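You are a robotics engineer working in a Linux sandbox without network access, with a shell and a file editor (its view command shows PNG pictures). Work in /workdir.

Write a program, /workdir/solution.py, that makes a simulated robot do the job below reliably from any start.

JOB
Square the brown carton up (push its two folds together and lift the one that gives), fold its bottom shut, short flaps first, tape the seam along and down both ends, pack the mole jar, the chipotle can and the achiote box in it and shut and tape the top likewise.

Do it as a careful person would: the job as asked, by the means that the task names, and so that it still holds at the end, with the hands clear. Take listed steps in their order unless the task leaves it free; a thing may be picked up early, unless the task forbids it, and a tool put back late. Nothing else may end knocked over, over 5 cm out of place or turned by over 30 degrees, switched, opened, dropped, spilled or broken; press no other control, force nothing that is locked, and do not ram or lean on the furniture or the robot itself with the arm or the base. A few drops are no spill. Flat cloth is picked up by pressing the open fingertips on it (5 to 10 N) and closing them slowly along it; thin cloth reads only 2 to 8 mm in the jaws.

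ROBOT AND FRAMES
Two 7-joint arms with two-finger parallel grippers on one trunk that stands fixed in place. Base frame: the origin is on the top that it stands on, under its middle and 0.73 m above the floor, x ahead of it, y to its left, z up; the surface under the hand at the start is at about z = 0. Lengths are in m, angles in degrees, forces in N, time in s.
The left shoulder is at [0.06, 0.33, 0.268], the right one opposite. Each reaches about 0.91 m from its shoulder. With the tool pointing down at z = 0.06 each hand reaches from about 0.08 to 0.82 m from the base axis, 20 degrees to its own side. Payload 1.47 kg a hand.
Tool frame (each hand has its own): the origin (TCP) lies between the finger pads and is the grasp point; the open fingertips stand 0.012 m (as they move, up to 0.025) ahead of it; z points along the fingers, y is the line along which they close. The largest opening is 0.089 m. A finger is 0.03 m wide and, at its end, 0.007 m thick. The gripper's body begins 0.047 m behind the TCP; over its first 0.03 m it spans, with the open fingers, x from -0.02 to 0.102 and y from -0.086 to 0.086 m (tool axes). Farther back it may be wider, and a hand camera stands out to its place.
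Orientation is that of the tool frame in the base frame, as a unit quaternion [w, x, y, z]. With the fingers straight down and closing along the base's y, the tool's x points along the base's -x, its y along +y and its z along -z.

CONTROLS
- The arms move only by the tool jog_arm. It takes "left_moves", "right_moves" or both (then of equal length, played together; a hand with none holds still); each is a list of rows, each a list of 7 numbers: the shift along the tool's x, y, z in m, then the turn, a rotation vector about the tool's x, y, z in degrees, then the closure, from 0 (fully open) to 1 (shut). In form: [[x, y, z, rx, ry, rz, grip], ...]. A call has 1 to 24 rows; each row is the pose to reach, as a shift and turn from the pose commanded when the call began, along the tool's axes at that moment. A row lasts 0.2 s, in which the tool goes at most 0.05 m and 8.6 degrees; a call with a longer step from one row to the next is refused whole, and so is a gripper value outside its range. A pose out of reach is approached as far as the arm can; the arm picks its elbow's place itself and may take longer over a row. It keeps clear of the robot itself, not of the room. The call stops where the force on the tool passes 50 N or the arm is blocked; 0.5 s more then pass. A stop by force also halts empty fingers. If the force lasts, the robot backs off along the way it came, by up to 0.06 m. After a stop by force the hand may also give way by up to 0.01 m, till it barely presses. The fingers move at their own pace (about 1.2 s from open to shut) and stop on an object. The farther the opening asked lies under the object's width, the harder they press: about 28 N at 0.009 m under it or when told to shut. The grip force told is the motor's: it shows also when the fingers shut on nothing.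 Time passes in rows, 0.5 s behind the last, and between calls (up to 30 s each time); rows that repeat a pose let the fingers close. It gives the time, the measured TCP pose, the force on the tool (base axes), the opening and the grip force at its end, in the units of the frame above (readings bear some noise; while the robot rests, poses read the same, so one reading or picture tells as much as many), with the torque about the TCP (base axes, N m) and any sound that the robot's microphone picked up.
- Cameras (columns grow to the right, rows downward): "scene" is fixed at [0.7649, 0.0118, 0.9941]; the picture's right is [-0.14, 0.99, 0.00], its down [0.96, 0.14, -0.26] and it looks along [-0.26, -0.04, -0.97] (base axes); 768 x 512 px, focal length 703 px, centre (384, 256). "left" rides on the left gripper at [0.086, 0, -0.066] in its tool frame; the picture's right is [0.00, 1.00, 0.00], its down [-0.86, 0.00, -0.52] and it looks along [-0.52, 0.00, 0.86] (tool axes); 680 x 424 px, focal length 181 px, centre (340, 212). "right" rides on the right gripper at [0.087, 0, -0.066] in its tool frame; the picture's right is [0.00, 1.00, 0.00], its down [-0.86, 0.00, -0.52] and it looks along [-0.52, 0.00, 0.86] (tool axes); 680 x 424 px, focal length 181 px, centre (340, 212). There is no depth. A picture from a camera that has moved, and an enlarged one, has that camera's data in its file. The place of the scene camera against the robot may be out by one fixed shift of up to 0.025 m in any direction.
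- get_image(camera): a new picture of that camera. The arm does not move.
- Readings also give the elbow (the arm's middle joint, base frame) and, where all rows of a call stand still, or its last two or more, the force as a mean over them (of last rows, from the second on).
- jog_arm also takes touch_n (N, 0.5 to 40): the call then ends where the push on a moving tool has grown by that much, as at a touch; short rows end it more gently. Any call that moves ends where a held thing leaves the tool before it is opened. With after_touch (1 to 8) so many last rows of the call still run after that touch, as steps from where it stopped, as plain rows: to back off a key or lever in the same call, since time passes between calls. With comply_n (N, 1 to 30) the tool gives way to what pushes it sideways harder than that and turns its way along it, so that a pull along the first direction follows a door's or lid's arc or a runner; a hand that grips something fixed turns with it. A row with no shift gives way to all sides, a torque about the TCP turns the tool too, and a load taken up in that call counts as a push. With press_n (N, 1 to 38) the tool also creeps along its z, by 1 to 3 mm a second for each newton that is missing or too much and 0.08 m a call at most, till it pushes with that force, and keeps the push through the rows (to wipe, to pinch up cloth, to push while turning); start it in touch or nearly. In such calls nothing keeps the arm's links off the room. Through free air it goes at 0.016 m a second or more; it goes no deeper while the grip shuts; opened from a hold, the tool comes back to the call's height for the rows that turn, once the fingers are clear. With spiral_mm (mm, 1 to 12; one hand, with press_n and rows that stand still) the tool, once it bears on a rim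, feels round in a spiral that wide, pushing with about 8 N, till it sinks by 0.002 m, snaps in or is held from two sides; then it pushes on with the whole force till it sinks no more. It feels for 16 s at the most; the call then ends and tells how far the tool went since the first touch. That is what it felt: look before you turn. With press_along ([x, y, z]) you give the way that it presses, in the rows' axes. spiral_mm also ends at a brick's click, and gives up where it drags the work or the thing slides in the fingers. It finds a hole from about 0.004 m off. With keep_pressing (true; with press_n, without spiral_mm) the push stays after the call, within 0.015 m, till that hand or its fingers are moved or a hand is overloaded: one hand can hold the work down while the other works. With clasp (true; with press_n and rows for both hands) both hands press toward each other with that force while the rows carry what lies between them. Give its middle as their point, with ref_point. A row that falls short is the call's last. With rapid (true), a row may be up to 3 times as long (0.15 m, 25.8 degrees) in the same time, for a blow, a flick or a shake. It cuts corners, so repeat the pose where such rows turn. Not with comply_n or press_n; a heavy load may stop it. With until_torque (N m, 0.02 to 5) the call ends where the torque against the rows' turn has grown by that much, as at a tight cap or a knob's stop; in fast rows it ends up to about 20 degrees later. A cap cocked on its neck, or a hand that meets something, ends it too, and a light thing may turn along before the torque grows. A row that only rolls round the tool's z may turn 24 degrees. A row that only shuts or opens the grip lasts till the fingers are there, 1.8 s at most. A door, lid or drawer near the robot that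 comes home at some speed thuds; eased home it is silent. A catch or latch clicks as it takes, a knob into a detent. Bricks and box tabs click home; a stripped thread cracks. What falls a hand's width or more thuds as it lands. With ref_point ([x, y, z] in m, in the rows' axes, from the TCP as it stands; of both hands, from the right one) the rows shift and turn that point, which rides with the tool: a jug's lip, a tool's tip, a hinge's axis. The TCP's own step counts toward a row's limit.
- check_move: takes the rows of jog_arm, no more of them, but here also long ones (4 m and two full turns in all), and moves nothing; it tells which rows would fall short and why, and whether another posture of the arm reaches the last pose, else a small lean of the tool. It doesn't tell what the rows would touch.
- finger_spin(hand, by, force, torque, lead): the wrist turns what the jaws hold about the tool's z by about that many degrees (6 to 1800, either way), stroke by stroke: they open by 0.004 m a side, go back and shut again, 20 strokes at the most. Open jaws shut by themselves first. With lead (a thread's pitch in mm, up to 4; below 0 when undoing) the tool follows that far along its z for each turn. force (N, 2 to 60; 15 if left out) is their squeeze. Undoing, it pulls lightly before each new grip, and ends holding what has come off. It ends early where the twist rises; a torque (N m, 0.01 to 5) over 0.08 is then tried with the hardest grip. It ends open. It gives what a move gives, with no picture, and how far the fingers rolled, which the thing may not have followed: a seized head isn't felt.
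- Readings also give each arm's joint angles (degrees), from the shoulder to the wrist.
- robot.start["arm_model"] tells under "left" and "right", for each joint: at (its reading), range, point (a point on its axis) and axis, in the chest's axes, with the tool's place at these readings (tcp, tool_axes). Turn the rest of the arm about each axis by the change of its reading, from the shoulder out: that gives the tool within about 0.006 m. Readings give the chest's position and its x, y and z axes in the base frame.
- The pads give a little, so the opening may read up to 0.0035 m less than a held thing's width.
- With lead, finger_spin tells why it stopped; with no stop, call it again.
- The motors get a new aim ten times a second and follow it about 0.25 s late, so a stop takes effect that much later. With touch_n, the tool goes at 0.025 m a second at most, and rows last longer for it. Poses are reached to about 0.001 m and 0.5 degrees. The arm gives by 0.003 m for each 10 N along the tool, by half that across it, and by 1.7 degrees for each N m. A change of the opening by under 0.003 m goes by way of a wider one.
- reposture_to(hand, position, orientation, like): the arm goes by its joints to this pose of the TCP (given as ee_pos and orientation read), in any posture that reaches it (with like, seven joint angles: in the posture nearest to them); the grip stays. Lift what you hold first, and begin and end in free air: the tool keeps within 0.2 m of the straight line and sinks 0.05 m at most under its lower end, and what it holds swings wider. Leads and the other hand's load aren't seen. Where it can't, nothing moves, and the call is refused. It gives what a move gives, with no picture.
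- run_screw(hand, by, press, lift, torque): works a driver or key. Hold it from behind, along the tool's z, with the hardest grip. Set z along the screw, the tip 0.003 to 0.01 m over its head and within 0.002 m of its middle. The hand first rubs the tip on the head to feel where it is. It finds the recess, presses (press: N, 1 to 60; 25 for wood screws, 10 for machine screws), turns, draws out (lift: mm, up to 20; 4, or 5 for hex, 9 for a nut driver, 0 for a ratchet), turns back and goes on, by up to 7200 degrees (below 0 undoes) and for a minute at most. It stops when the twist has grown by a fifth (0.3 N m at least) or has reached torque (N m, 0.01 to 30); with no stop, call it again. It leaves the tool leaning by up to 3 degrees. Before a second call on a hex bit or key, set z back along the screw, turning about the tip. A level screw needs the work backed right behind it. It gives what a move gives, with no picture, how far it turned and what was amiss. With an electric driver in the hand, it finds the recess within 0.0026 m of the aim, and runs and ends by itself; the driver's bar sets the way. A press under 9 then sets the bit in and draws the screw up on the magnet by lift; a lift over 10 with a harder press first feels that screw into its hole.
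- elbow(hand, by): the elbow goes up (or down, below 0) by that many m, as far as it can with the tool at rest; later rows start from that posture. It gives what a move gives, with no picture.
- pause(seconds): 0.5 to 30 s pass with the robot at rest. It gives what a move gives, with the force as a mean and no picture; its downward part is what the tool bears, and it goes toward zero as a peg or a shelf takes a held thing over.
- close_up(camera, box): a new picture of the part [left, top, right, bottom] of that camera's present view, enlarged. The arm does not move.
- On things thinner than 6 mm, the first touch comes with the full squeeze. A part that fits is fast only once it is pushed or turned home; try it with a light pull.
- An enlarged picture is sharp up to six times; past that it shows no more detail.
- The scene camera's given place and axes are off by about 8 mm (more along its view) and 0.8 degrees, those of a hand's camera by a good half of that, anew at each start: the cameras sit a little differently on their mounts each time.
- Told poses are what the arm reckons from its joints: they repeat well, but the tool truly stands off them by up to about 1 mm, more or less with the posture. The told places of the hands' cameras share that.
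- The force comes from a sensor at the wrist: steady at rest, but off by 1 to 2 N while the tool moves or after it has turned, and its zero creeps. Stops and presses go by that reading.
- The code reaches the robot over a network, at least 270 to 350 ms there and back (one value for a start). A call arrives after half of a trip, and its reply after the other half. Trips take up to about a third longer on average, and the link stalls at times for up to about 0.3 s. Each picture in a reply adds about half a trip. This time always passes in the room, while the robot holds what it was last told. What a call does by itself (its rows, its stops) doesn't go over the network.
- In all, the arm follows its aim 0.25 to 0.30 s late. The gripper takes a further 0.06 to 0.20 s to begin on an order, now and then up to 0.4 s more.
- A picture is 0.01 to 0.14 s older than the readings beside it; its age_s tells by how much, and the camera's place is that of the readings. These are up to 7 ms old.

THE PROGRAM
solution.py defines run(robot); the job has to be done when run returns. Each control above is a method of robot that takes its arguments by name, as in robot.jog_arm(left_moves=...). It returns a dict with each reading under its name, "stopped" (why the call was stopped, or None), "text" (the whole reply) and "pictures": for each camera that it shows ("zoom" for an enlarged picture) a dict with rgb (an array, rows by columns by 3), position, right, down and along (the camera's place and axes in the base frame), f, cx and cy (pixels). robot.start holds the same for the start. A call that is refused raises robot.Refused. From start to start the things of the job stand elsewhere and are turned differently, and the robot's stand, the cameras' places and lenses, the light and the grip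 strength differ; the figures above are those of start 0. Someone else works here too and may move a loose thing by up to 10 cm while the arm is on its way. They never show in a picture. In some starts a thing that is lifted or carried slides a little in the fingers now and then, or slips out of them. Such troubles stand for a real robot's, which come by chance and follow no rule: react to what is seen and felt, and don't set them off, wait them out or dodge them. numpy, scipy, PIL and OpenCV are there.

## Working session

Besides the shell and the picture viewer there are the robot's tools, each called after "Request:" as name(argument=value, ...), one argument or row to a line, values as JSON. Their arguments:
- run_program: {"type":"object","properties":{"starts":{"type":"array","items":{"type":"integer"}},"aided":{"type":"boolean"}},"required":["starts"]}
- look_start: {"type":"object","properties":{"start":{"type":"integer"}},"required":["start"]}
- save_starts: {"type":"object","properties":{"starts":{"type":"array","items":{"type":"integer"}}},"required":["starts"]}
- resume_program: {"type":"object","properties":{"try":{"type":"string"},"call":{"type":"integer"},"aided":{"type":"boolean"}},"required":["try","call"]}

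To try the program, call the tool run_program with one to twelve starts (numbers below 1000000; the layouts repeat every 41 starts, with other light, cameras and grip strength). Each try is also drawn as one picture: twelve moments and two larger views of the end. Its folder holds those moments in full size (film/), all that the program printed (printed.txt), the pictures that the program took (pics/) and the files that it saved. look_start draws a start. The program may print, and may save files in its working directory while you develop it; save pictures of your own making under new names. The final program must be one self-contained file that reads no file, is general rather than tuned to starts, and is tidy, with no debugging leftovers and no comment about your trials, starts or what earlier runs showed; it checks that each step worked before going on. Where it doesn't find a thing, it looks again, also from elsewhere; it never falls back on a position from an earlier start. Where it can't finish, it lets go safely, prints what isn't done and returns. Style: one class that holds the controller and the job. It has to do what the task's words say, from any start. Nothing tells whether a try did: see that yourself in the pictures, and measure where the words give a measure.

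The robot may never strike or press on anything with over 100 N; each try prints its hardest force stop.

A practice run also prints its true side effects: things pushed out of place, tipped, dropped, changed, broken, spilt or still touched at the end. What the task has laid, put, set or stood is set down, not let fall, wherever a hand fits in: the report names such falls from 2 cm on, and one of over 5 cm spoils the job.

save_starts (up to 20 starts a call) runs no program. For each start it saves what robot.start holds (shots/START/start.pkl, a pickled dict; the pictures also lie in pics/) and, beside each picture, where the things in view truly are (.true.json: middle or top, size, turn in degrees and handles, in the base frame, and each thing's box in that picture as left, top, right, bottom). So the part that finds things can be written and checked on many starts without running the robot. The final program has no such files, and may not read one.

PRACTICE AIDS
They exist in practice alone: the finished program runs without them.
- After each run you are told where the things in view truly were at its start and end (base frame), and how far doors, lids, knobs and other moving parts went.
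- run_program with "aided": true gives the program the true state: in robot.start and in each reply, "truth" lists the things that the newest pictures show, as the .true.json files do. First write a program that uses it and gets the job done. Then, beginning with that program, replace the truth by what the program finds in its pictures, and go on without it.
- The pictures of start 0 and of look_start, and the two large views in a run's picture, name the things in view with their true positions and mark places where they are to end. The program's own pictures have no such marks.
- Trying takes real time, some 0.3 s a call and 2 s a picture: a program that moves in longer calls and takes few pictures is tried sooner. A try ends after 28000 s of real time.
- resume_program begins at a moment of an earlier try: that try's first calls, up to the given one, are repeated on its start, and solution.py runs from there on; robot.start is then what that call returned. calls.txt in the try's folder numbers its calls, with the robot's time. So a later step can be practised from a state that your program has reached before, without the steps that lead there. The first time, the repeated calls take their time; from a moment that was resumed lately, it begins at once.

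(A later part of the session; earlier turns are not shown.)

Request:
resume_program(
  try="031_start27",
  call=35,
  aided=true,
)

```text
start 27: the program ran to its end; ended at 196 s after 63 calls; force stops 0; side effects: none; picture: runs/032_start27/film.png
truly, at the start (base frame, m): mole jar middle [0.476, 0.28, 0.038], turned -104.0 degrees; brown carton inside top [0.575, -0.16, 0.089], turned 90.0 degrees; chipotle can middle [0.389, 0.319, 0.027], turned -122.0 degrees; achiote box middle [0.302, 0.358, 0.019], turned -110.0 degrees; carton leaflet middle [0.22, -0.075, 0.133], turned 90.0 degrees; brown carton left top flap middle [0.44, -0.195, 0.009], turned to 0.0 degrees (shut 90.0, open 0.0); brown carton front top flap middle [0.436, -0.16, 0.002], turned to 0.0 degrees (shut 90.0, open 0.0); brown carton back top flap middle [0.436, 0.01, 0.012], turned to 0.0 degrees (shut 90.0, open 0.0); brown carton left wall middle [0.53, -0.195, 0.009], turned to 2.0 degrees (shut 90.0, open 0.0); aluminum tray middle [0.389, 0.319, 0.007], turned -114.0 degrees; brown carton back wall middle [0.53, 0.01, 0.012], turned to 178.0 degrees (shut 90.0, open 0.0); brown carton left bottom flap middle [0.62, -0.195, 0.009], turned to 0.0 degrees (shut 90.0, open 0.0); brown carton front bottom flap middle [0.624, -0.16, 0.002], turned to 0.0 degrees (shut 90.0, open 0.0); brown carton back bottom flap middle [0.624, 0.01, 0.012], turned to 0.0 degrees (shut 90.0, open 0.0); red tape gun middle [0.511, -0.415, 0.029], turned -180.0 degrees
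truly, at the end (base frame, m): brown carton middle [0.615, 0.02, 0.137], turned 120.0 degrees; mole jar middle [0.476, 0.28, 0.038], turned -104.0 degrees; brown carton inside top [0.54, -0.023, 0.181], turned 120.0 degrees; chipotle can middle [0.389, 0.319, 0.027], turned -122.0 degrees; achiote box middle [0.302, 0.358, 0.019], turned -110.0 degrees; brown carton right bottom flap middle [0.498, 0.048, 0.191], turned to 79.2 degrees (shut 90.0, open 0.0); brown carton front bottom flap middle [0.615, 0.02, 0.23], turned to 0.1 degrees (shut 90.0, open 0.0); brown carton right wall middle [0.478, 0.085, 0.137], turned to 88.4 degrees (shut 90.0, open 0.0); brown carton back bottom flap middle [0.462, -0.062, 0.23], turned to 0.0 degrees (shut 90.0, open 0.0); brown carton left bottom flap middle [0.579, -0.089, 0.183], turned to 90.1 degrees (shut 90.0, open 0.0); brown carton left wall middle [0.599, -0.127, 0.137], turned to 88.4 degrees (shut 90.0, open 0.0); brown carton right top flap middle [0.478, 0.085, 0.047], turned to -0.0 degrees (shut 90.0, open 0.0); brown carton back wall middle [0.462, -0.062, 0.137], turned to 91.6 degrees (shut 90.0, open 0.0); red tape gun middle [0.511, -0.415, 0.029], turned -180.0 degrees; brown carton front top flap middle [0.615, 0.02, 0.043], turned to 0.8 degrees (shut 90.0, open 0.0); brown carton left top flap middle [0.599, -0.127, 0.047], turned to -0.0 degrees (shut 90.0, open 0.0)
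truly, parts that move: brown carton left top flap turns from 90 (shut) to 0 (open) degrees: 0 at the start, 0 to 0 on the way, -0 at the end; brown carton front top flap turns from 90 (shut) to 0 (open) degrees: 0 at the start, 0 to 1.6 on the way, 0.8 at the end; brown carton back top flap turns from 90 (shut) to 0 (open) degrees: 0 at the start, 0 to 0.6 on the way, 0.6 at the end; brown carton left wall turns from 90 (shut) to 0 (open) degrees: 2 at the start, 2 to 135.1 on the way, 88.4 at the end; brown carton back wall turns from 90 (shut) to 0 (open) degrees: 178 at the start, 45 to 178 on the way, 91.6 at the end; brown carton left bottom flap turns from 90 (shut) to 0 (open) degrees: 0 at the start, 0 to 147.7 on the way, 90.1 at the end; brown carton front bottom flap turns from 90 (shut) to 0 (open) degrees: 0 at the start, 0 to 0.1 on the way, 0.1 at the end; brown carton back bottom flap turns from 90 (shut) to 0 (open) degrees: 0 at the start, 0 to 0 on the way, 0 at the end
== 2 stand it bottom up call 35 t=76
reach left 0.37 [-47.  57.  67. 101.   3.  80. 137.]
 see carton 0.512 -0.043 104 -2.0 q0.86 err -3 -0 -0.0
clasp (100, -10, 10) [-3.1 12.8  3. ] [  2.2 -12.2   0.2]
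  carried 90.6  F [-2.1  8.7  2.1] [  1.6 -10.6  -0.9]
== 3 set the carton straight to shut its bottom call 53 t=108
 see carton 0.544 -0.030 99 q0.82 err -0 0 -0.3
clasp (55, 10, 10) [-2.2 11.4  2. ] [  1.9 -10.7  -0.1]
  carried 89.5 Ft=2 F [-5.3  8.4  2.6] [ 5.3 -9.5  0.1]
== 4 fold the short bottom flaps call 70 t=137
 see carton 0.545 -0.030 119 q0.82 err -0 0 -0.5
  shorts 88.3 Lb=148 Rb=131 F [-0.1 -1.6  1.3] [-0.4  2.2  2.8]
  shorts 88.4 Lb=90 Rb=79 F [-0.1  0.3 -0.5] [-0.1  0.2 -0.1]
== 5 fold the long bottom flaps call 85 t=178
 see carton 0.562 -0.067 116 q0.75 err 23 -46 -3.5
swing left [23.  0. -2. 90.  0. 90. 21.] [14.   0.   7.1 90.2  0.  89.8 20.9] None
swing left [ 23.  -1.  -2. 102.  -0.  80.  21.] [ 13.9  -1.3   7.1 101.7   0.2  79.7  20.9] None
 see carton 0.535 -0.016 121 q0.75 err -4 5 1.1
TROUBLE the carton is not to be seen as it should be ['fold_long_flaps', 'approach', 'find']
== trouble  call 98 t=194
```

```bash
cd /workdir && python3 - <<'E'
p='src/b_sight.py'; s=open(p).read()
s=s.replace('''LEAFLET_LEAN = rot(Y, -25.4)''','''def sides(height):
    """The two long walls of a standing carton, with their flaps up to this height."""
    return [slab(2 * END - CARD, CARD, 0, height, s * (FLANK - CARD / 2) * Y) for s in (-1, 1)]


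SLEEVE = np.array(sides(2 * TUBE) + [slab(CARD, 2 * FLANK - CARD, CARD, 2 * TUBE - CARD, s * (END - CARD / 2) * X) for s in (-1, 1)])
LEAFLET_LEAN = rot(Y, -25.4)''')
s=s.replace('''"lying tube": [(slab(2 * END, 2 * TUBE, 0, 2 * FLANK), "brown", 1)],''','''"lying tube": [(SLEEVE[..., [0, 2, 1]] + (0, -TUBE, FLANK), "brown", 1)],''')
s=s.replace('''    "tube": [(slab(2 * END - CARD, 2 * FLANK - CARD, 0, 2 * TUBE), "brown", 1)],
''','''    "tube": [(SLEEVE, "brown", 1)],
    "tall trough": [(np.array(sides(2 * TUBE) + [slab(2 * END, 2 * FLANK, 0, TALL - CARD)]), "brown", 1)],
    "low trough": [(np.array(sides(TALL) + [slab(2 * END, 2 * FLANK, 0, LOW - CARD)]), "brown", 1)],
''')
old=s[s.index("    def cover(self"):s.index("def likeness")]
new='''    def cover(self, prisms, name, rough):
        """Sums a colour over the outline of each prism or group of prisms (n, ..., 2, corners, 3), in square metres."""
        rows, key = 8 if rough else 32, (name, rough, *self.camera.brown)
        if key not in self.sums:
            image = self.colour(name).clip(-0.15 if rough and name not in ("brown", "grey") else -1, 1)
            self.sums[key] = np.pad(image, ((1, 1), (1, 0))).cumsum(1)
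        n = len(prisms)
        low, high = np.moveaxis(np.float32(self.project(prisms.reshape(n, -1, *prisms.shape[-3:]))[0]), 2, 0)
        a = np.concatenate([low, high, low], 2)[..., None, :]
        b = np.concatenate([np.roll(low, 1, 2), np.roll(high, 1, 2), high], 2)[..., None, :]
        top, bottom = (f(a[..., 1], (1, 2)).clip(0, len(self.seen)) for f in (np.min, np.max))
        v = (top + (bottom - top) * np.float32((np.arange(rows) + 0.5) / rows))[:, None]
        t = (v[:, None] - a[..., 1]) / (b[..., 1] - a[..., 1] + 1e-6)
        u, cut = a[..., 0] + t * (b[..., 0] - a[..., 0]), (t >= 0) & (t <= 1)
        left = np.where(cut, u, 1e4).min(2)
        right, left = np.sort(np.maximum(np.where(cut, u, -1e4).max(2), left), 1), np.sort(left, 1)
        left[:, 1:] = np.maximum(left[:, 1:], right[:, :-1])
        sums = ndimage.map_coordinates(self.sums[key], [[v + 1 + 0 * left] * 2, [left + 0.5, right + 0.5]], order=1, mode="nearest")
        middle = prisms.reshape(n, -1, 3).mean(1) - self.place
        scale = np.maximum(middle @ self.axes[:, 2], 0) ** 3 / norm(middle) / self.focus ** 2
        return (sums[1] - sums[0]).sum(1).mean(1) * (bottom - top)[:, 0] * scale


'''
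s=s.replace(old,new)
open(p,'w').write(s)
p='src/d_find.py'; s=open(p).read()
s=s.replace('''        return [slab(0.3, 0.15, 0, 0.014) if name == "tray" else SHAPES[self.form][0][0]]
''','''        length, width, height = (0.3, 0.15, 0.014) if name == "tray" else self.size()
        return [slab(length, width, 0, height)]
''')
s=s.replace('''    def outline(self, name):''','''    def size(self):
        return np.ptp(SHAPES[self.form][0][0].reshape(-1, 3), axis=0)

    def outline(self, name):''')
open(p,'w').write(s)
p='src/e_job.py'; s=open(p).read()
s=s.replace("np.ptp(SHAPES[self.form][0][0].reshape(-1, 3), axis=0) / 2","self.size() / 2")
old=s[s.index("    def fold_short_flaps"):s.index("    def hold_pose")]
new='''    def fold_short_flaps(self, overbend=150):
        """Bends both short flaps in and pinches them toward their walls, so far that they spring back to level."""
        def step(pose, angle, off=0.0, rise=0.0):
            middle, along, across = axes_of(pose, left=True)
            inside = 0.064 * sin(angle) - CARD / 2 * cos(angle) - off - np.interp(angle, (0, 30, 90), (0.012, 0.007, 0))
            up = 0.064 * cos(angle) + CARD / 2 * sin(angle) + rise
            grip = 1 - (inside + CARD / 2 + np.interp(angle, (105, 135), (0.008, 0))) / OPENING if angle > 100 else 0.0
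            half, tip = fingertip(grip)
            return {h: (middle + SIDE[h] * (END - CARD / 2 - inside + half) * along + (self.deck() - 0.006 + up + tip) * UP,
                        frame(-UP, across), grip) for h in HANDS}

        def way(pose, _=None):
            angles = [*np.linspace(0, 95, 7), *np.linspace(110, overbend, 5)]
            return [step(pose, 0, 0.025, 0.06), step(pose, 0, 0.018)] + [step(pose, a) for a in angles]

        self.approach("carton", way)
        pose, steps = self.pose["carton"], way(self.pose["carton"])
        if not self.move(steps[1:2], step=0.01, touch_n=4):
            raise Trouble("the fingers came down on something")
        bent = self.move(steps[2:], step=0.006, touch_n=14)
        if bent:
            self.call("pause", seconds=15)
        self.show("shorts")  # DEV
        self.move(steps[-2:-7:-1] + [step(pose, 90, 0, 0.12)], step=0.012)
        self.show("shorts")  # DEV
        self.form = "low trough" if self.upright else "tall trough"
        if not bent:
            raise Trouble("something is in the way of a short flap")

'''
s=s.replace(old,new)
open(p,'w').write(s)
E
export OMP_NUM_THREADS=1 OPENBLAS_NUM_THREADS=1; python3 dev/dry.py 27
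cat > dev/relook.py <<'E'
"""relook.py RUN N [form]: redo the vision of a saved look"""
import sys,glob,json; sys.path.insert(0,'/workdir/dev')
from why import *
from lib import loadpic
def getlook(ns,run,n):
    cams,pose,form,balls,names,T=pickle.load(open(f'/workdir/runs/{run}/look_{n}.pkl','rb'))[:6]
    pics=pickle.load(open(f'/workdir/runs/{run}/look_{n}.pkl','rb'))[6]
    return [ns['View'](pics[c],cams[c],*balls) for c in names],pose,form,T,pics
E
ls runs/032_start27 runs/032_start27/pics | tr '\n' ' '; sed -i "s/list(cameras), s.T), open/list(cameras), s.T, {c: R[c]['pictures'][c] for c in R}), open/" dev/harness.py; ./go.sh 4 8 032_start27; df -h /workdir | tail -1; du -sh runs
```

```text
end 27 cpu 19
runs/032_start27: calls.txt film film.png log.pkl look_44.pkl look_62.pkl look_77.pkl look_91.pkl look_98.pkl pics printed.txt solution.py state_2.pkl state_3.pkl state_4.pkl state_5.pkl state_trouble.pkl  runs/032_start27/pics: 046_right.json 046_right.png 055_scene.json 055_scene.png 056_left.json 056_left.png 057_right.json 057_right.png 066_scene.json 066_scene.png 077_scene.json 077_scene.png 078_left.json 078_left.png 079_right.json 079_right.png 086_scene.json 086_scene.png 094_scene.json 094_scene.png 095_left.json 095_left.png 096_right.json 096_right.png 104_scene.json 104_scene.png 106_scene.json 106_scene.png 110_scene.json 110_scene.png 111_left.json 111_left.png 112_right.json 112_right.png 118_left.json 118_left.png 119_right.json 119_right.png 120_scene.json 120_scene.png /dev/vda        252G  1.9G   80G   3% /
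293M	runs
```

Request:
resume_program(
  try="032_start27",
  call=70,
  aided=true,
)

```text
start 27: the program ran to its end; ended at 199 s after 49 calls; force stops 0; side effects: none; picture: runs/033_start27/film.png
truly, at the start (base frame, m): mole jar middle [0.476, 0.28, 0.038], turned -104.0 degrees; brown carton inside top [0.575, -0.16, 0.089], turned 90.0 degrees; chipotle can middle [0.389, 0.319, 0.027], turned -122.0 degrees; achiote box middle [0.302, 0.358, 0.019], turned -110.0 degrees; carton leaflet middle [0.22, -0.075, 0.133], turned 90.0 degrees; brown carton left top flap middle [0.44, -0.195, 0.009], turned to 0.0 degrees (shut 90.0, open 0.0); brown carton front top flap middle [0.436, -0.16, 0.002], turned to 0.0 degrees (shut 90.0, open 0.0); brown carton back top flap middle [0.436, 0.01, 0.012], turned to 0.0 degrees (shut 90.0, open 0.0); brown carton left wall middle [0.53, -0.195, 0.009], turned to 2.0 degrees (shut 90.0, open 0.0); aluminum tray middle [0.389, 0.319, 0.007], turned -114.0 degrees; brown carton back wall middle [0.53, 0.01, 0.012], turned to 178.0 degrees (shut 90.0, open 0.0); brown carton left bottom flap middle [0.62, -0.195, 0.009], turned to 0.0 degrees (shut 90.0, open 0.0); brown carton front bottom flap middle [0.624, -0.16, 0.002], turned to 0.0 degrees (shut 90.0, open 0.0); brown carton back bottom flap middle [0.624, 0.01, 0.012], turned to 0.0 degrees (shut 90.0, open 0.0); red tape gun middle [0.511, -0.415, 0.029], turned -180.0 degrees
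truly, at the end (base frame, m): brown carton middle [0.62, 0.013, 0.137], turned 120.0 degrees; mole jar middle [0.476, 0.28, 0.038], turned -104.0 degrees; brown carton inside top [0.545, -0.031, 0.181], turned 120.0 degrees; chipotle can middle [0.389, 0.319, 0.027], turned -122.0 degrees; achiote box middle [0.302, 0.358, 0.019], turned -110.0 degrees; brown carton right bottom flap middle [0.484, 0.075, 0.226], turned to -0.0 degrees (shut 90.0, open 0.0); brown carton right wall middle [0.484, 0.075, 0.137], turned to 89.7 degrees (shut 90.0, open 0.0); brown carton front bottom flap middle [0.62, 0.013, 0.23], turned to 0.1 degrees (shut 90.0, open 0.0); brown carton left bottom flap middle [0.606, -0.136, 0.226], turned to -0.0 degrees (shut 90.0, open 0.0); brown carton back bottom flap middle [0.47, -0.074, 0.23], turned to 0.0 degrees (shut 90.0, open 0.0); brown carton left wall middle [0.606, -0.136, 0.137], turned to 89.7 degrees (shut 90.0, open 0.0); brown carton right top flap middle [0.484, 0.075, 0.047], turned to -0.0 degrees (shut 90.0, open 0.0); brown carton back wall middle [0.47, -0.074, 0.137], turned to 90.3 degrees (shut 90.0, open 0.0); red tape gun middle [0.511, -0.415, 0.029], turned -180.0 degrees; brown carton front top flap middle [0.619, 0.012, 0.043], turned to 1.4 degrees (shut 90.0, open 0.0); brown carton left top flap middle [0.606, -0.136, 0.047], turned to -0.0 degrees (shut 90.0, open 0.0)
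truly, parts that move: brown carton left top flap turns from 90 (shut) to 0 (open) degrees: 0 at the start, 0 to 0 on the way, -0 at the end; brown carton front top flap turns from 90 (shut) to 0 (open) degrees: 0 at the start, 0 to 1.4 on the way, 1.4 at the end; brown carton back top flap turns from 90 (shut) to 0 (open) degrees: 0 at the start, 0 to 0.1 on the way, -0 at the end; brown carton left wall turns from 90 (shut) to 0 (open) degrees: 2 at the start, 2 to 90.9 on the way, 89.7 at the end; brown carton back wall turns from 90 (shut) to 0 (open) degrees: 178 at the start, 89.1 to 178 on the way, 90.3 at the end; brown carton left bottom flap turns from 90 (shut) to 0 (open) degrees: 0 at the start, 0 to 0 on the way, -0 at the end; brown carton front bottom flap turns from 90 (shut) to 0 (open) degrees: 0 at the start, 0 to 0.1 on the way, 0.1 at the end; brown carton back bottom flap turns from 90 (shut) to 0 (open) degrees: 0 at the start, 0 to 0 on the way, 0 at the end
== 4 fold the short bottom flaps call 70 t=137
 see carton 0.493 -0.055 164 q0.67 err -52 -24 44.2
 see carton 0.543 -0.029 120 q0.93 err -2 1 -0.2
 see carton 0.492 -0.054 164 q0.67 err -53 -24 44.0
 see carton 0.543 -0.029 120 q0.93 err -2 1 -0.2
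 see carton 0.493 -0.055 164 q0.66 err -52 -24 44.4
swing left [ 17.  -1.   4. 102.   0.  80.  21.] [ 26.6  -1.3  -5.4 101.6  -0.1  79.9  21.1] None
 see carton 0.543 -0.029 120 q0.93 err -2 1 -0.2
 see carton 0.492 -0.055 164 q0.67 err -53 -24 44.1
 see carton 0.543 -0.029 120 q0.93 err -2 1 -0.1
TROUBLE the carton does not stay in its place ['fold_short_flaps', 'approach']
== trouble  call 119 t=197
```

```bash
cd /workdir && ls runs/033_start27/look*; cat >> dev/relook.py <<'E'
def overlay(ns,views,pics,shape,poses,colour='brown',w=640):
    import cv2
    out=[]
    for v,p in zip(views,pics.values()):
        im=np.array(p['rgb'])[...,::-1].copy(); m=np.uint8(127+127*v.colour(colour))[...,None].repeat(3,2)
        for pose,col in zip(poses,((0,255,0),(0,0,255))):
            for prisms,_,_ in shape:
                for pr in prisms.reshape(-1,*prisms.shape[-3:]):
                    px=v.project(ns['placed'](pr,pose).reshape(-1,3))[0].clip(-5000,5000)
                    for x in (im,m): cv2.polylines(x,[cv2.convexHull(np.int32(px))],True,col,1)
        out.append(np.hstack([cv2.resize(x,(w,int(w*x.shape[0]/x.shape[1])),interpolation=cv2.INTER_AREA) for x in (im,m)]))
    cv2.imwrite('/tmp/m.png',np.vstack(out))
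E
python3 - <<'E'
import sys; sys.path.insert(0,'/workdir/dev')
from relook import *
ns=dry.load(); n=sorted(int(f.split('_')[-1][:-4]) for f in glob.glob('runs/033_start27/look*'))[0]
views,pose,form,T,pics=getlook(ns,'033_start27',n)
P=[np.array([.545,-.031,120]),np.array([.493,-.055,164])]
for p in P: print([ns['likeness']([v],ns['SHAPES'][form],p[None]) for v in views],ns['quality'](views,ns['SHAPES'][form],p))
overlay(ns,views,pics,ns['SHAPES'][form],P,w=500)
E
```

```text
runs/033_start27/look_101.pkl
runs/033_start27/look_107.pkl
runs/033_start27/look_113.pkl
runs/033_start27/look_119.pkl
runs/033_start27/look_77.pkl
runs/033_start27/look_83.pkl
runs/033_start27/look_89.pkl
runs/033_start27/look_95.pkl
[array([0.018]), array([0.075]), array([0.079])] 0.9031672468426464
[array([-0.001]), array([0.082]), array([0.097])] 0.6710931315748118
```

View /tmp/m.png

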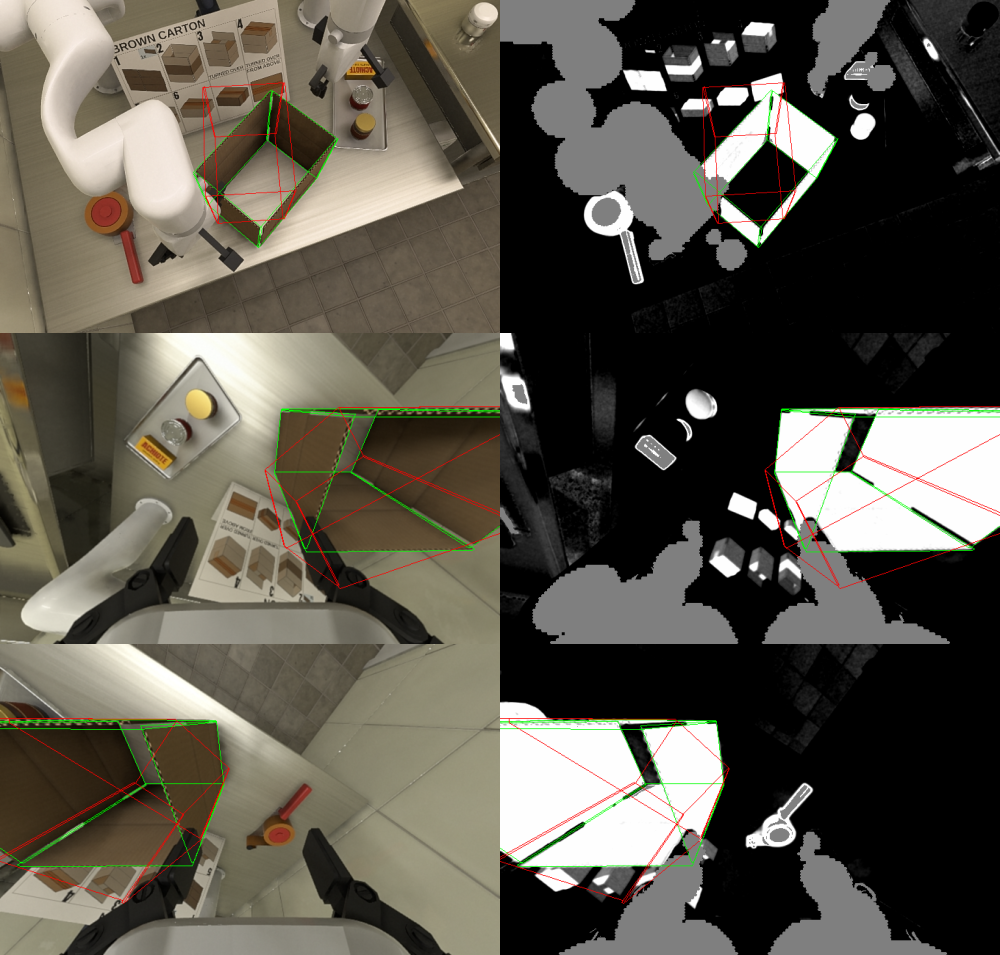

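```bash
cd /workdir && python3 - <<'E'
p='src/b_sight.py'; s=open(p).read()
s=s.replace('''        middle = prisms.reshape(n, -1, 3).mean(1) - self.place
        scale = np.maximum(middle @ self.axes[:, 2], 0) ** 3 / norm(middle) / self.focus ** 2
''','''        middle = prisms.reshape(n, -1, 3)[:n if rough else 1].mean(1) - self.place
        scale = 1.5e-6 if name == "brown" else np.maximum(middle @ self.axes[:, 2], 0) ** 3 / norm(middle) / self.focus ** 2
''')
open(p,'w').write(s)
E
cat > dev/refind.py <<'E'
import sys; sys.path.insert(0,'/workdir/dev')
from relook import *
import time
ns,d=dry.make(27)
run=sys.argv[1]
for n in [int(a) for a in sys.argv[3:]] or sorted(int(f.split('_')[-1][:-4]) for f in glob.glob(f'/workdir/runs/{run}/look*')):
    views,d.pose,d.form,T,pics=getlook(ns,run,n); name=sys.argv[2]; t=time.process_time()
    d.report=lambda name,pose,q: print(n,d.form,pose,round(q,2),T.get('inside',{}).get('top'),T.get('inside',{}).get('yaw'),'cpu %.1f'%(time.process_time()-t))
    was=d.pose[name]; d.spy_near(views,name,.12)
overlay(ns,views,pics,ns['SHAPES'][d.form if name=='carton' else name],[d.pose[name],was],ns['SHAPES'][d.form if name=='carton' else name][0][1],w=500)
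E
export OMP_NUM_THREADS=1 OPENBLAS_NUM_THREADS=1; python3 dev/refind.py 033_start27 carton 77 83; ./go.sh 4 8 032_start27
```

```text
77 tube [  0.546  -0.029 120.062] 0.85 [0.545, -0.031, 0.181] 120.0 cpu 0.6
83 tube [  0.545  -0.03  119.982] 1.06 [0.545, -0.031, 0.181] 120.0 cpu 0.6
```

Request:
resume_program(
  try="032_start27",
  call=70,
  aided=true,
)

```text
start 27: the program ran to its end; ended at 167 s after 14 calls; force stops 0; side effects: none; picture: runs/034_start27/film.png
truly, at the start (base frame, m): mole jar middle [0.476, 0.28, 0.038], turned -104.0 degrees; brown carton inside top [0.575, -0.16, 0.089], turned 90.0 degrees; chipotle can middle [0.389, 0.319, 0.027], turned -122.0 degrees; achiote box middle [0.302, 0.358, 0.019], turned -110.0 degrees; carton leaflet middle [0.22, -0.075, 0.133], turned 90.0 degrees; brown carton left top flap middle [0.44, -0.195, 0.009], turned to 0.0 degrees (shut 90.0, open 0.0); brown carton front top flap middle [0.436, -0.16, 0.002], turned to 0.0 degrees (shut 90.0, open 0.0); brown carton back top flap middle [0.436, 0.01, 0.012], turned to 0.0 degrees (shut 90.0, open 0.0); brown carton left wall middle [0.53, -0.195, 0.009], turned to 2.0 degrees (shut 90.0, open 0.0); aluminum tray middle [0.389, 0.319, 0.007], turned -114.0 degrees; brown carton back wall middle [0.53, 0.01, 0.012], turned to 178.0 degrees (shut 90.0, open 0.0); brown carton left bottom flap middle [0.62, -0.195, 0.009], turned to 0.0 degrees (shut 90.0, open 0.0); brown carton front bottom flap middle [0.624, -0.16, 0.002], turned to 0.0 degrees (shut 90.0, open 0.0); brown carton back bottom flap middle [0.624, 0.01, 0.012], turned to 0.0 degrees (shut 90.0, open 0.0); red tape gun middle [0.511, -0.415, 0.029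], turned -180.0 degrees
truly, at the end (base frame, m): brown carton middle [0.611, 0.011, 0.137], turned 120.0 degrees; mole jar middle [0.476, 0.28, 0.038], turned -104.0 degrees; brown carton inside top [0.536, -0.033, 0.181], turned 120.0 degrees; chipotle can middle [0.389, 0.319, 0.027], turned -122.0 degrees; achiote box middle [0.302, 0.358, 0.019], turned -110.0 degrees; brown carton left bottom flap middle [0.576, -0.102, 0.201], turned to 66.3 degrees (shut 90.0, open 0.0); brown carton right bottom flap middle [0.493, 0.04, 0.201], turned to 65.2 degrees (shut 90.0, open 0.0); brown carton front bottom flap middle [0.61, 0.01, 0.23], turned to 1.4 degrees (shut 90.0, open 0.0); brown carton back bottom flap middle [0.459, -0.073, 0.23], turned to 0.0 degrees (shut 90.0, open 0.0); brown carton left wall middle [0.595, -0.137, 0.137], turned to 88.9 degrees (shut 90.0, open 0.0); brown carton right wall middle [0.474, 0.074, 0.137], turned to 88.9 degrees (shut 90.0, open 0.0); brown carton back wall middle [0.459, -0.073, 0.137], turned to 91.1 degrees (shut 90.0, open 0.0); brown carton left top flap middle [0.595, -0.137, 0.047], turned to -0.0 degrees (shut 90.0, open 0.0); brown carton right top flap middle [0.474, 0.074, 0.047], turned to -0.0 degrees (shut 90.0, open 0.0); brown carton front top flap middle [0.611, 0.011, 0.043], turned to -0.1 degrees (shut 90.0, open 0.0); brown carton back top flap middle [0.46, -0.073, 0.043], turned to 1.8 degrees (shut 90.0, open 0.0)
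truly, parts that move: brown carton left top flap turns from 90 (shut) to 0 (open) degrees: 0 at the start, 0 to 0 on the way, -0 at the end; brown carton front top flap turns from 90 (shut) to 0 (open) degrees: 0 at the start, -0.1 to 1.6 on the way, -0.1 at the end; brown carton back top flap turns from 90 (shut) to 0 (open) degrees: 0 at the start, -0.1 to 2.4 on the way, 1.8 at the end; brown carton left wall turns from 90 (shut) to 0 (open) degrees: 2 at the start, 2 to 89.8 on the way, 88.9 at the end; brown carton back wall turns from 90 (shut) to 0 (open) degrees: 178 at the start, 90.2 to 178 on the way, 91.1 at the end; brown carton left bottom flap turns from 90 (shut) to 0 (open) degrees: 0 at the start, 0 to 104 on the way, 66.3 at the end; brown carton front bottom flap turns from 90 (shut) to 0 (open) degrees: 0 at the start, 0 to 6.7 on the way, 1.4 at the end; brown carton back bottom flap turns from 90 (shut) to 0 (open) degrees: 0 at the start, 0 to 0 on the way, 0 at the end
== 4 fold the short bottom flaps call 70 t=137
 see carton 0.546 -0.030 121 q0.84 err 1 1 0.5
  shorts 89.2 Bt=2 Fb=7 Lb=104 Rb=98 F [-0.6  0.4  2.2] [1.2 0.1 2.4]
  shorts 88.9 Bt=2 Lb=66 Rb=65 F [ 0.3  0.  -0.3] [-0.3  0.3 -0.3]
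TROUBLE something is in the way of a short flap ['fold_short_flaps']
== trouble  call 84 t=166
```

```bash
cd /workdir && python3 - <<'E'
p='src/e_job.py'; s=open(p).read()
old=s[s.index("    def fold_short_flaps"):s.index("    def hold_pose")]
new='''    def bend_short_flaps(self, start, end, radius, seconds):
        """Takes both short flaps from one angle to another with the fingertips, holds them there and lets go."""
        def step(pose, angle, off=0.0, rise=0.0):
            middle, along, _ = axes_of(pose, left=True)
            edge = 0.015 if angle > 75 else -0.015
            out = END - CARD / 2 - (radius - edge) * sin(angle) + (CARD / 2 + off) * cos(angle)
            up = (radius - edge) * cos(angle) + (CARD / 2 + off) * sin(angle) + rise
            return {h: poke(middle + SIDE[h] * out * along + (self.deck() - 0.006 + up) * UP, SIDE[h] * along, 15, edge=edge)
                    for h in HANDS}

        def way(pose, _=None):
            return [step(pose, start, 0.025, 0.07), step(pose, start, 0.018)] + [step(pose, a) for a in np.linspace(start, end, 11)]

        self.approach("carton", way)
        pose, steps = self.pose["carton"], way(self.pose["carton"])
        if not self.move(steps[1:2], step=0.01, touch_n=6):
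            raise Trouble("the fingers came down on something")
        bent = self.move(steps[2:], step=0.006, touch_n=14)
        if bent:
            self.call("pause", seconds=seconds)
        self.show("shorts")  # DEV
        self.move([step(pose, 110), step(pose, 90), step(pose, 60, 0, 0.12)], step=0.015)
        self.show("shorts")  # DEV
        self.form = "low trough" if self.upright else "tall trough"
        if not bent:
            raise Trouble("something is in the way of a short flap")

    def fold_short_flaps(self):
        """Folds the short flaps in, then creases them so far that they spring back to level."""
        if "trough" not in self.form:
            self.bend_short_flaps(0, 115, 0.062, 1)
        self.bend_short_flaps(65, 150, 0.076, 15)

'''
s=s.replace(old,new).replace("self.fold_short_flaps(150)","self.bend_short_flaps(65, 155, 0.076, 30)")
open(p,'w').write(s)
E
export OMP_NUM_THREADS=1 OPENBLAS_NUM_THREADS=1; python3 dev/dry.py 27 5; ./go.sh 4 8 032_start27
```

```text
27 0 find the things TROUBLE the flat carton is not to be seen ['survey']
end 27 cpu 2
```

Request:
resume_program(
  try="032_start27",
  call=70,
  aided=true,
)

```text
start 27: the program ran to its end; ended at 217 s after 50 calls; force stops 0; side effects: none; picture: runs/035_start27/film.png
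truly, at the start (base frame, m): mole jar middle [0.476, 0.28, 0.038], turned -104.0 degrees; brown carton inside top [0.575, -0.16, 0.089], turned 90.0 degrees; chipotle can middle [0.389, 0.319, 0.027], turned -122.0 degrees; achiote box middle [0.302, 0.358, 0.019], turned -110.0 degrees; carton leaflet middle [0.22, -0.075, 0.133], turned 90.0 degrees; brown carton left top flap middle [0.44, -0.195, 0.009], turned to 0.0 degrees (shut 90.0, open 0.0); brown carton front top flap middle [0.436, -0.16, 0.002], turned to 0.0 degrees (shut 90.0, open 0.0); brown carton back top flap middle [0.436, 0.01, 0.012], turned to 0.0 degrees (shut 90.0, open 0.0); brown carton left wall middle [0.53, -0.195, 0.009], turned to 2.0 degrees (shut 90.0, open 0.0); aluminum tray middle [0.389, 0.319, 0.007], turned -114.0 degrees; brown carton back wall middle [0.53, 0.01, 0.012], turned to 178.0 degrees (shut 90.0, open 0.0); brown carton left bottom flap middle [0.62, -0.195, 0.009], turned to 0.0 degrees (shut 90.0, open 0.0); brown carton front bottom flap middle [0.624, -0.16, 0.002], turned to 0.0 degrees (shut 90.0, open 0.0); brown carton back bottom flap middle [0.624, 0.01, 0.012], turned to 0.0 degrees (shut 90.0, open 0.0); red tape gun middle [0.511, -0.415, 0.029], turned -180.0 degrees
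truly, at the end (base frame, m): brown carton middle [0.62, 0.013, 0.137], turned 120.0 degrees; mole jar middle [0.476, 0.28, 0.038], turned -104.0 degrees; brown carton inside top [0.545, -0.031, 0.181], turned 120.0 degrees; chipotle can middle [0.389, 0.319, 0.027], turned -122.0 degrees; achiote box middle [0.302, 0.358, 0.019], turned -110.0 degrees; brown carton right bottom flap middle [0.484, 0.075, 0.226], turned to -0.0 degrees (shut 90.0, open 0.0); brown carton right wall middle [0.484, 0.075, 0.137], turned to 89.7 degrees (shut 90.0, open 0.0); brown carton front bottom flap middle [0.62, 0.013, 0.23], turned to 0.1 degrees (shut 90.0, open 0.0); brown carton left bottom flap middle [0.606, -0.136, 0.226], turned to -0.0 degrees (shut 90.0, open 0.0); brown carton back bottom flap middle [0.47, -0.074, 0.23], turned to 0.0 degrees (shut 90.0, open 0.0); brown carton left wall middle [0.606, -0.136, 0.137], turned to 89.7 degrees (shut 90.0, open 0.0); brown carton right top flap middle [0.484, 0.075, 0.047], turned to -0.0 degrees (shut 90.0, open 0.0); brown carton back wall middle [0.47, -0.074, 0.137], turned to 90.3 degrees (shut 90.0, open 0.0); red tape gun middle [0.511, -0.415, 0.029], turned -180.0 degrees; brown carton front top flap middle [0.619, 0.012, 0.043], turned to 1.4 degrees (shut 90.0, open 0.0); brown carton left top flap middle [0.606, -0.136, 0.047], turned to -0.0 degrees (shut 90.0, open 0.0)
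truly, parts that move: brown carton left top flap turns from 90 (shut) to 0 (open) degrees: 0 at the start, 0 to 0 on the way, -0 at the end; brown carton front top flap turns from 90 (shut) to 0 (open) degrees: 0 at the start, 0 to 1.4 on the way, 1.4 at the end; brown carton back top flap turns from 90 (shut) to 0 (open) degrees: 0 at the start, 0 to 0 on the way, -0 at the end; brown carton left wall turns from 90 (shut) to 0 (open) degrees: 2 at the start, 2 to 89.7 on the way, 89.7 at the end; brown carton back wall turns from 90 (shut) to 0 (open) degrees: 178 at the start, 90.3 to 178 on the way, 90.3 at the end; brown carton left bottom flap turns from 90 (shut) to 0 (open) degrees: 0 at the start, 0 to 0 on the way, -0 at the end; brown carton front bottom flap turns from 90 (shut) to 0 (open) degrees: 0 at the start, 0 to 0.1 on the way, 0.1 at the end; brown carton back bottom flap turns from 90 (shut) to 0 (open) degrees: 0 at the start, 0 to 0 on the way, 0 at the end
== 4 fold the short bottom flaps call 70 t=137
 see carton 0.545 -0.031 120 q0.34 err -0 -1 0.1
 see carton 0.546 -0.030 120 q1.05 err 1 0 -0.1
 see carton 0.545 -0.031 121 q0.34 err 0 -1 0.5
 see carton 0.546 -0.030 120 q1.05 err 1 0 -0.0
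 see carton 0.545 -0.031 120 q0.34 err 0 -0 0.1
 see carton 0.546 -0.030 120 q1.06 err 1 0 -0.1
 see carton 0.545 -0.031 121 q0.34 err -0 -0 0.5
 see carton 0.545 -0.030 120 q1.04 err 0 0 -0.0
TROUBLE the carton does not stay in its place ['fold_short_flaps', 'bend_short_flaps', 'approach']
== trouble  call 120 t=216
```

```bash
cd /workdir && python3 - <<'E'
p='src/b_sight.py'; s=open(p).read()
s=s.replace('''        middle = prisms.reshape(n, -1, 3)[:n if rough else 1].mean(1) - self.place
        scale = 1.5e-6 if name == "brown" else np.maximum(middle @ self.axes[:, 2], 0) ** 3 / norm(middle) / self.focus ** 2
''','''        middle = prisms.reshape(n, -1, 3)[:n if rough else 1].mean(1) - self.place
        scale = np.maximum(middle @ self.axes[:, 2], 0) ** 3 / norm(middle) / self.focus ** 2 if small else 1.5e-6
''').replace("def cover(self, prisms, name, rough):","def cover(self, prisms, name, rough, small):")
s=s.replace('''    return sum(view.camera.trust * weight * view.cover(placed(prism, poses), colour, rough)''','''    small = np.ptp(shape[0][0][..., 0]) < 0.2
    return sum(view.camera.trust * weight * view.cover(placed(prism, poses), colour, rough, small)''')
open(p,'w').write(s)
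E
export OMP_NUM_THREADS=1 OPENBLAS_NUM_THREADS=1; python3 dev/dry.py 27 5; python3 dev/refind.py 035_start27 carton 78; ./go.sh 4 8 032_start27
```

```text
end 27 cpu 9
78 tube [  0.545  -0.031 120.177] 0.89 [0.545, -0.031, 0.181] 120.0 cpu 0.3
```

Request:
resume_program(
  try="032_start27",
  call=70,
  aided=true,
)

```text
start 27: the program ran to its end; ended at 465 s after 169 calls; force stops 0; side effects: none; picture: runs/036_start27/film.png
truly, at the start (base frame, m): mole jar middle [0.476, 0.28, 0.038], turned -104.0 degrees; brown carton inside top [0.575, -0.16, 0.089], turned 90.0 degrees; chipotle can middle [0.389, 0.319, 0.027], turned -122.0 degrees; achiote box middle [0.302, 0.358, 0.019], turned -110.0 degrees; carton leaflet middle [0.22, -0.075, 0.133], turned 90.0 degrees; brown carton left top flap middle [0.44, -0.195, 0.009], turned to 0.0 degrees (shut 90.0, open 0.0); brown carton front top flap middle [0.436, -0.16, 0.002], turned to 0.0 degrees (shut 90.0, open 0.0); brown carton back top flap middle [0.436, 0.01, 0.012], turned to 0.0 degrees (shut 90.0, open 0.0); brown carton left wall middle [0.53, -0.195, 0.009], turned to 2.0 degrees (shut 90.0, open 0.0); aluminum tray middle [0.389, 0.319, 0.007], turned -114.0 degrees; brown carton back wall middle [0.53, 0.01, 0.012], turned to 178.0 degrees (shut 90.0, open 0.0); brown carton left bottom flap middle [0.62, -0.195, 0.009], turned to 0.0 degrees (shut 90.0, open 0.0); brown carton front bottom flap middle [0.624, -0.16, 0.002], turned to 0.0 degrees (shut 90.0, open 0.0); brown carton back bottom flap middle [0.624, 0.01, 0.012], turned to 0.0 degrees (shut 90.0, open 0.0); red tape gun middle [0.511, -0.415, 0.029], turned -180.0 degrees
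truly, at the end (base frame, m): brown carton middle [0.475, -0.08, 0.137], turned -55.0 degrees; mole jar middle [0.476, 0.28, 0.038], turned -104.0 degrees; brown carton inside top [0.546, -0.031, 0.181], turned -55.0 degrees; chipotle can middle [0.389, 0.319, 0.027], turned -122.0 degrees; achiote box middle [0.302, 0.358, 0.019], turned -110.0 degrees; red tape gun middle [0.511, -0.42, 0.029], turned -178.0 degrees; brown carton left bottom flap middle [0.501, 0.035, 0.182], turned to 91.3 degrees (shut 90.0, open 0.0); brown carton left wall middle [0.476, 0.07, 0.137], turned to 90.5 degrees (shut 90.0, open 0.0); brown carton back bottom flap middle [0.581, -0.004, 0.187], turned to 90.0 degrees (shut 90.0, open 0.0); brown carton front bottom flap middle [0.511, -0.056, 0.187], turned to 90.1 degrees (shut 90.0, open 0.0); brown carton right wall middle [0.616, -0.13, 0.137], turned to 90.5 degrees (shut 90.0, open 0.0); brown carton right top flap middle [0.616, -0.13, 0.047], turned to -0.0 degrees (shut 90.0, open 0.0); brown carton back wall middle [0.617, 0.02, 0.137], turned to 89.5 degrees (shut 90.0, open 0.0); brown carton right bottom flap middle [0.591, -0.095, 0.183], turned to 89.9 degrees (shut 90.0, open 0.0); aluminum tray middle [0.389, 0.319, 0.007], turned -114.0 degrees; brown carton front top flap middle [0.475, -0.08, 0.043], turned to 0.1 degrees (shut 90.0, open 0.0)
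truly, parts that move: brown carton left top flap turns from 90 (shut) to 0 (open) degrees: 0 at the start, 0 to 0 on the way, -0 at the end; brown carton front top flap turns from 90 (shut) to 0 (open) degrees: 0 at the start, -1.1 to 1.5 on the way, 0.1 at the end; brown carton back top flap turns from 90 (shut) to 0 (open) degrees: 0 at the start, -0.8 to 2.9 on the way, 0.1 at the end; brown carton left wall turns from 90 (shut) to 0 (open) degrees: 2 at the start, 2 to 90.6 on the way, 90.5 at the end; brown carton back wall turns from 90 (shut) to 0 (open) degrees: 178 at the start, 89.4 to 178 on the way, 89.5 at the end; brown carton left bottom flap turns from 90 (shut) to 0 (open) degrees: 0 at the start, 0 to 150.2 on the way, 91.3 at the end; brown carton front bottom flap turns from 90 (shut) to 0 (open) degrees: 0 at the start, 0 to 90.3 on the way, 90.1 at the end; brown carton back bottom flap turns from 90 (shut) to 0 (open) degrees: 0 at the start, 0 to 90.3 on the way, 90 at the end
 t=137
 see carton 0.545 -0.031 120 q0.89 err -0 -1 0.1
  shorts 89.3 Lb=112 Rb=109 F [ 1.1 -1.7  3.6] [ 0.4 -0.2  4.8]
  shorts 89.4 Lb=63 Rb=61 F [ 0.1 -0.1 -0.1] [-0.1 -0.2 -0.3]
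 see carton 0.545 -0.031 120 q0.90 err -0 1 -0.2
  shorts 89.2 Lb=150 Rb=147 F [ 0.7 -2.1  0.8] [-1.1  2.3  1.6]
  shorts 89.3 Lb=92 Rb=90 F [ 0.1 -0.2  0.1] [-0.2 -0.2 -0.1]
== 5 fold the long bottom flaps call 100 t=205
 see carton 0.545 -0.030 118 q0.96 err 0 1 -2.1
  longs 90.5 Bb=87 Fb=86 Lb=92 Rb=90 F [-1.1 -0.5  4.9] [1.7 0.7 5.6]
  held 90.5 Bb=79 Bt=3 Fb=90 Lb=92 Rb=90 F [0.  2.4 8.1] [ 0.1 -0.3 -0.6]
== 6 tape the first half of the bottom seam call 118 t=238
 see carton 0.549 -0.027 118 q0.96 err 1 2 0.0
 see gun 0.604 -0.398 181 q0.74 err 1 -0 1.0
gun 0.0221 [-0.3 -0.1 -4.1] [0.14, -0.37, 0.0]
refused right 0 [ -4.  10.  -3. 127. -44. -57.  36.] it found no way there; nothing moved
wall [ 2.1 -4.   0.5] [-0.3  2.1  7.7] 0.0221 []
wall [ 1.5 -3.6 -0.3] [-0.3  2.2  7.7] 0.0221 ['rip']
wall [ 1.8 -3.7  0.2] [-0.3  2.2  7.9] 0.0221 ['rip', 'rip']
top [ 0.7 -0.4  7.1] ['rip', 'rip', 'rip'] [ 0.     0.    -0.004]
top [ 0.6 -0.4  7. ] ['rip', 'rip', 'rip', 'rip']
top [ 0.3 -0.1  7.5] ['rip', 'rip', 'rip', 'rip', 'rip', 'rip']
top [ 0.4 -0.4  6.9] ['rip', 'rip', 'rip', 'rip', 'rip', 'rip', 'rip']
off ['rip', 'rip', 'rip', 'rip', 'rip', 'rip', 'rip', 'snap']
== 7 turn the carton round call 158 t=313
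 see carton 0.550 -0.028 118 q0.89 err 0 -0 -0.4
clasp (55, 20, -10) [-4.4 10.4  2.3] [ 3.8 -9.6 -0.1]
  carried 90.5 Bb=90 Fb=90 Lb=91 Rb=90 F [9.3 6.  0.1] [-9.1 -5.7  1.9]
 see carton 0.547 -0.030 35 q0.92 err 1 0 0.5
clasp (55, 20, 10) [-8.2  8.2  2.8] [ 6.7 -8.4 -1.1]
  carried 90.5 Bb=90 Fb=90 Lb=91 Rb=90 F [10.7  6.   0.5] [-9.8 -6.5  2.5]
== 8 tape the second half of the bottom seam call 190 t=373
 see carton 0.546 -0.029 -55 q0.92 err 1 1 0.4
 see gun 0.604 -0.399 182 q0.73 err 1 -0 0.7
gun 0.0221 [ 1.  -1.9 -4.3] [0.23, -0.22, -0.01]
wall [ 2.2 -3.6  0.7] [-0.4  0.9  8.8] 0.0221 []
wall [ 2.4 -4.   1.2] [-0.5  1.1  8.7] 0.0221 ['rip', 'rip']
wall [ 3.1 -3.9  0.3] [-0.5  1.   8.4] 0.0221 ['rip', 'rip', 'rip']
top [ 0.5 -0.7  6.4] ['rip', 'rip', 'rip', 'rip'] [ 0.     0.    -0.004]
top [ 0.8 -0.7  7.7] ['rip', 'rip', 'rip', 'rip', 'rip']
top [ 0.6 -0.5  7.8] ['rip', 'rip', 'rip', 'rip', 'rip', 'rip', 'rip']
top [ 0.6 -0.7  7.7] ['rip', 'rip', 'rip', 'rip', 'rip', 'rip', 'rip', 'rip']
off ['rip', 'rip', 'rip', 'rip', 'rip', 'rip', 'rip', 'rip', 'snap']
== 9  call 238 t=465
```

View /workdir/runs/036_start27/film.png

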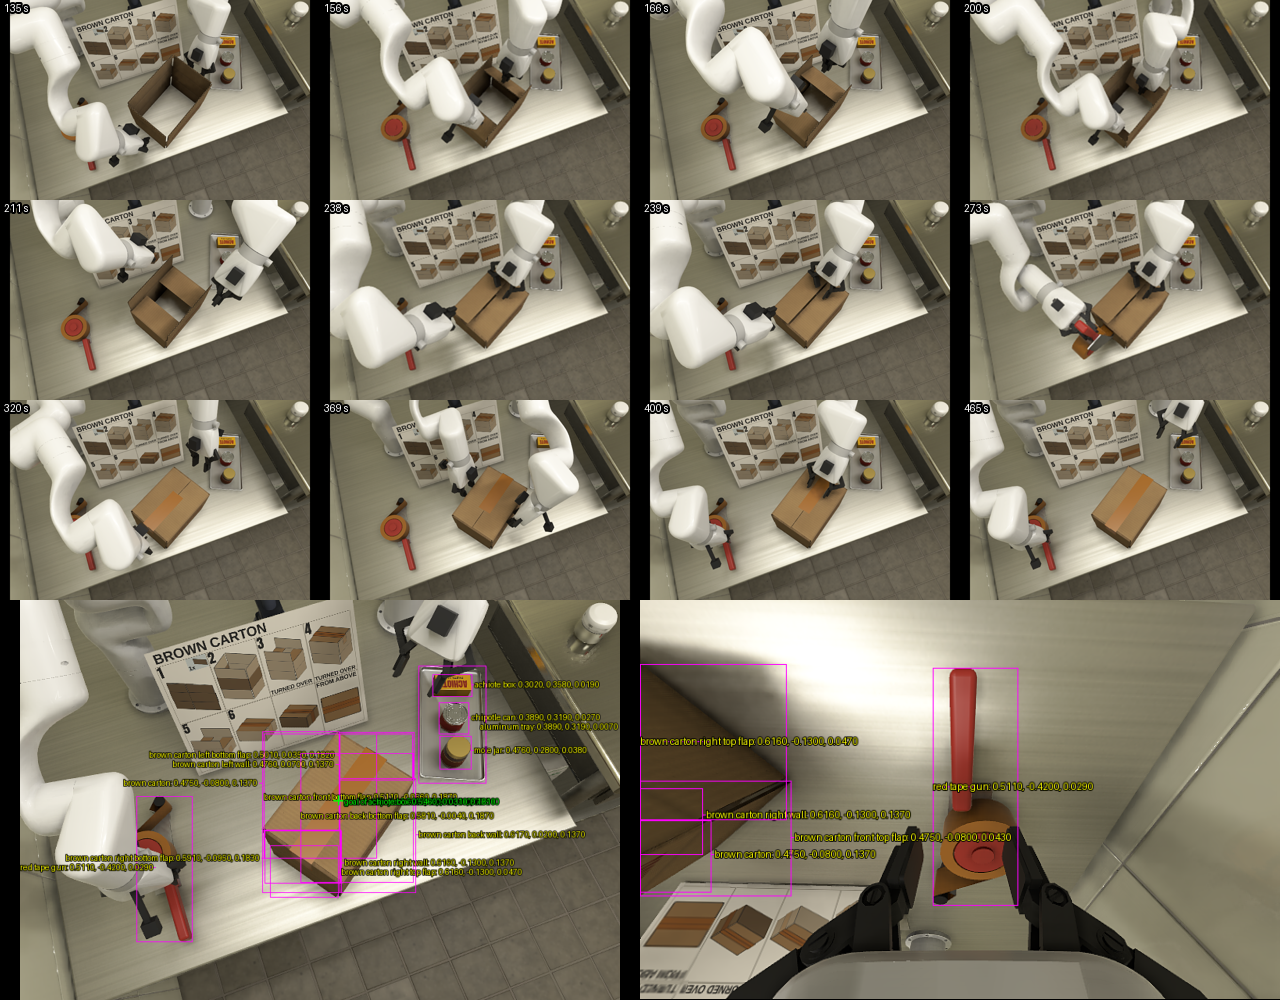

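```bash
cd /workdir && ls runs/036_start27/film runs/036_start27/look*; sed -n 124,140p dev/lib.py; python3 - <<'E'
import sys,pickle,glob,cv2,numpy as np
ims=[]
for n in (166,182,196):
    f=sorted(glob.glob('runs/036_start27/look_*.pkl'),key=lambda f:abs(int(f.split('_')[-1][:-4])-n))[0]
    P=pickle.load(open(f,'rb'))[6]
    ims.append(np.hstack([cv2.resize(np.array(P[c]['rgb'])[...,::-1],(480,300)) if c!='scene' else np.array(P[c]['rgb'])[120:420,150:630,::-1] for c in P]))
cv2.imwrite('/tmp/m.png',np.vstack([i for i in ims if i.shape[1]==1440]))
E
```

```text
runs/036_start27/look_106.pkl
runs/036_start27/look_121.pkl
runs/036_start27/look_125.pkl
runs/036_start27/look_164.pkl
runs/036_start27/look_181.pkl
runs/036_start27/look_196.pkl
runs/036_start27/look_206.pkl
runs/036_start27/look_78.pkl
runs/036_start27/look_92.pkl

runs/036_start27/film:
00_135s.png
01_156s.png
02_166s.png
03_200s.png
04_211s.png
05_238s.png
06_239s.png
07_273s.png
08_320s.png
09_369s.png
10_400s.png
11_465s.png
def loadpic(f):
    import json; from PIL import Image
    c={k:np.array(v) if isinstance(v,list) else v for k,v in json.load(open(f[:-4]+'.json')).items()}; c['rgb']=np.array(Image.open(f).convert('RGB')); return c
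def plane_view(c,o,eu,ev,w,h,res):
    import cv2
    U,W=np.meshgrid((np.arange(int(w/res))+.5)*res-w/2,(np.arange(int(h/res))+.5)*res-h/2)
    uv=proj(c,np.array(o)+U[...,None]*np.array(eu)+W[...,None]*np.array(ev)).astype(np.float32)-.5
    return cv2.remap(c['rgb'],uv[...,0],uv[...,1],cv2.INTER_LINEAR)
def grid(im,res,step=.01):
    import cv2
    o=im.copy(); H,W=im.shape[:2]
    for k in range(-60,61):
        col=(0,255,255) if k%5 else (0,0,255)
        x=int(W/2+k*step/res); y=int(H/2+k*step/res)
        cv2.line(o,(x,0),(x,H),col); cv2.line(o,(0,y),(W,y),col)
    o=cv2.addWeighted(im,.7,o,.3,0); cv2.circle(o,(W//2,H//2),4,(255,0,255)); return o
def lookat(cam,P,up):
```

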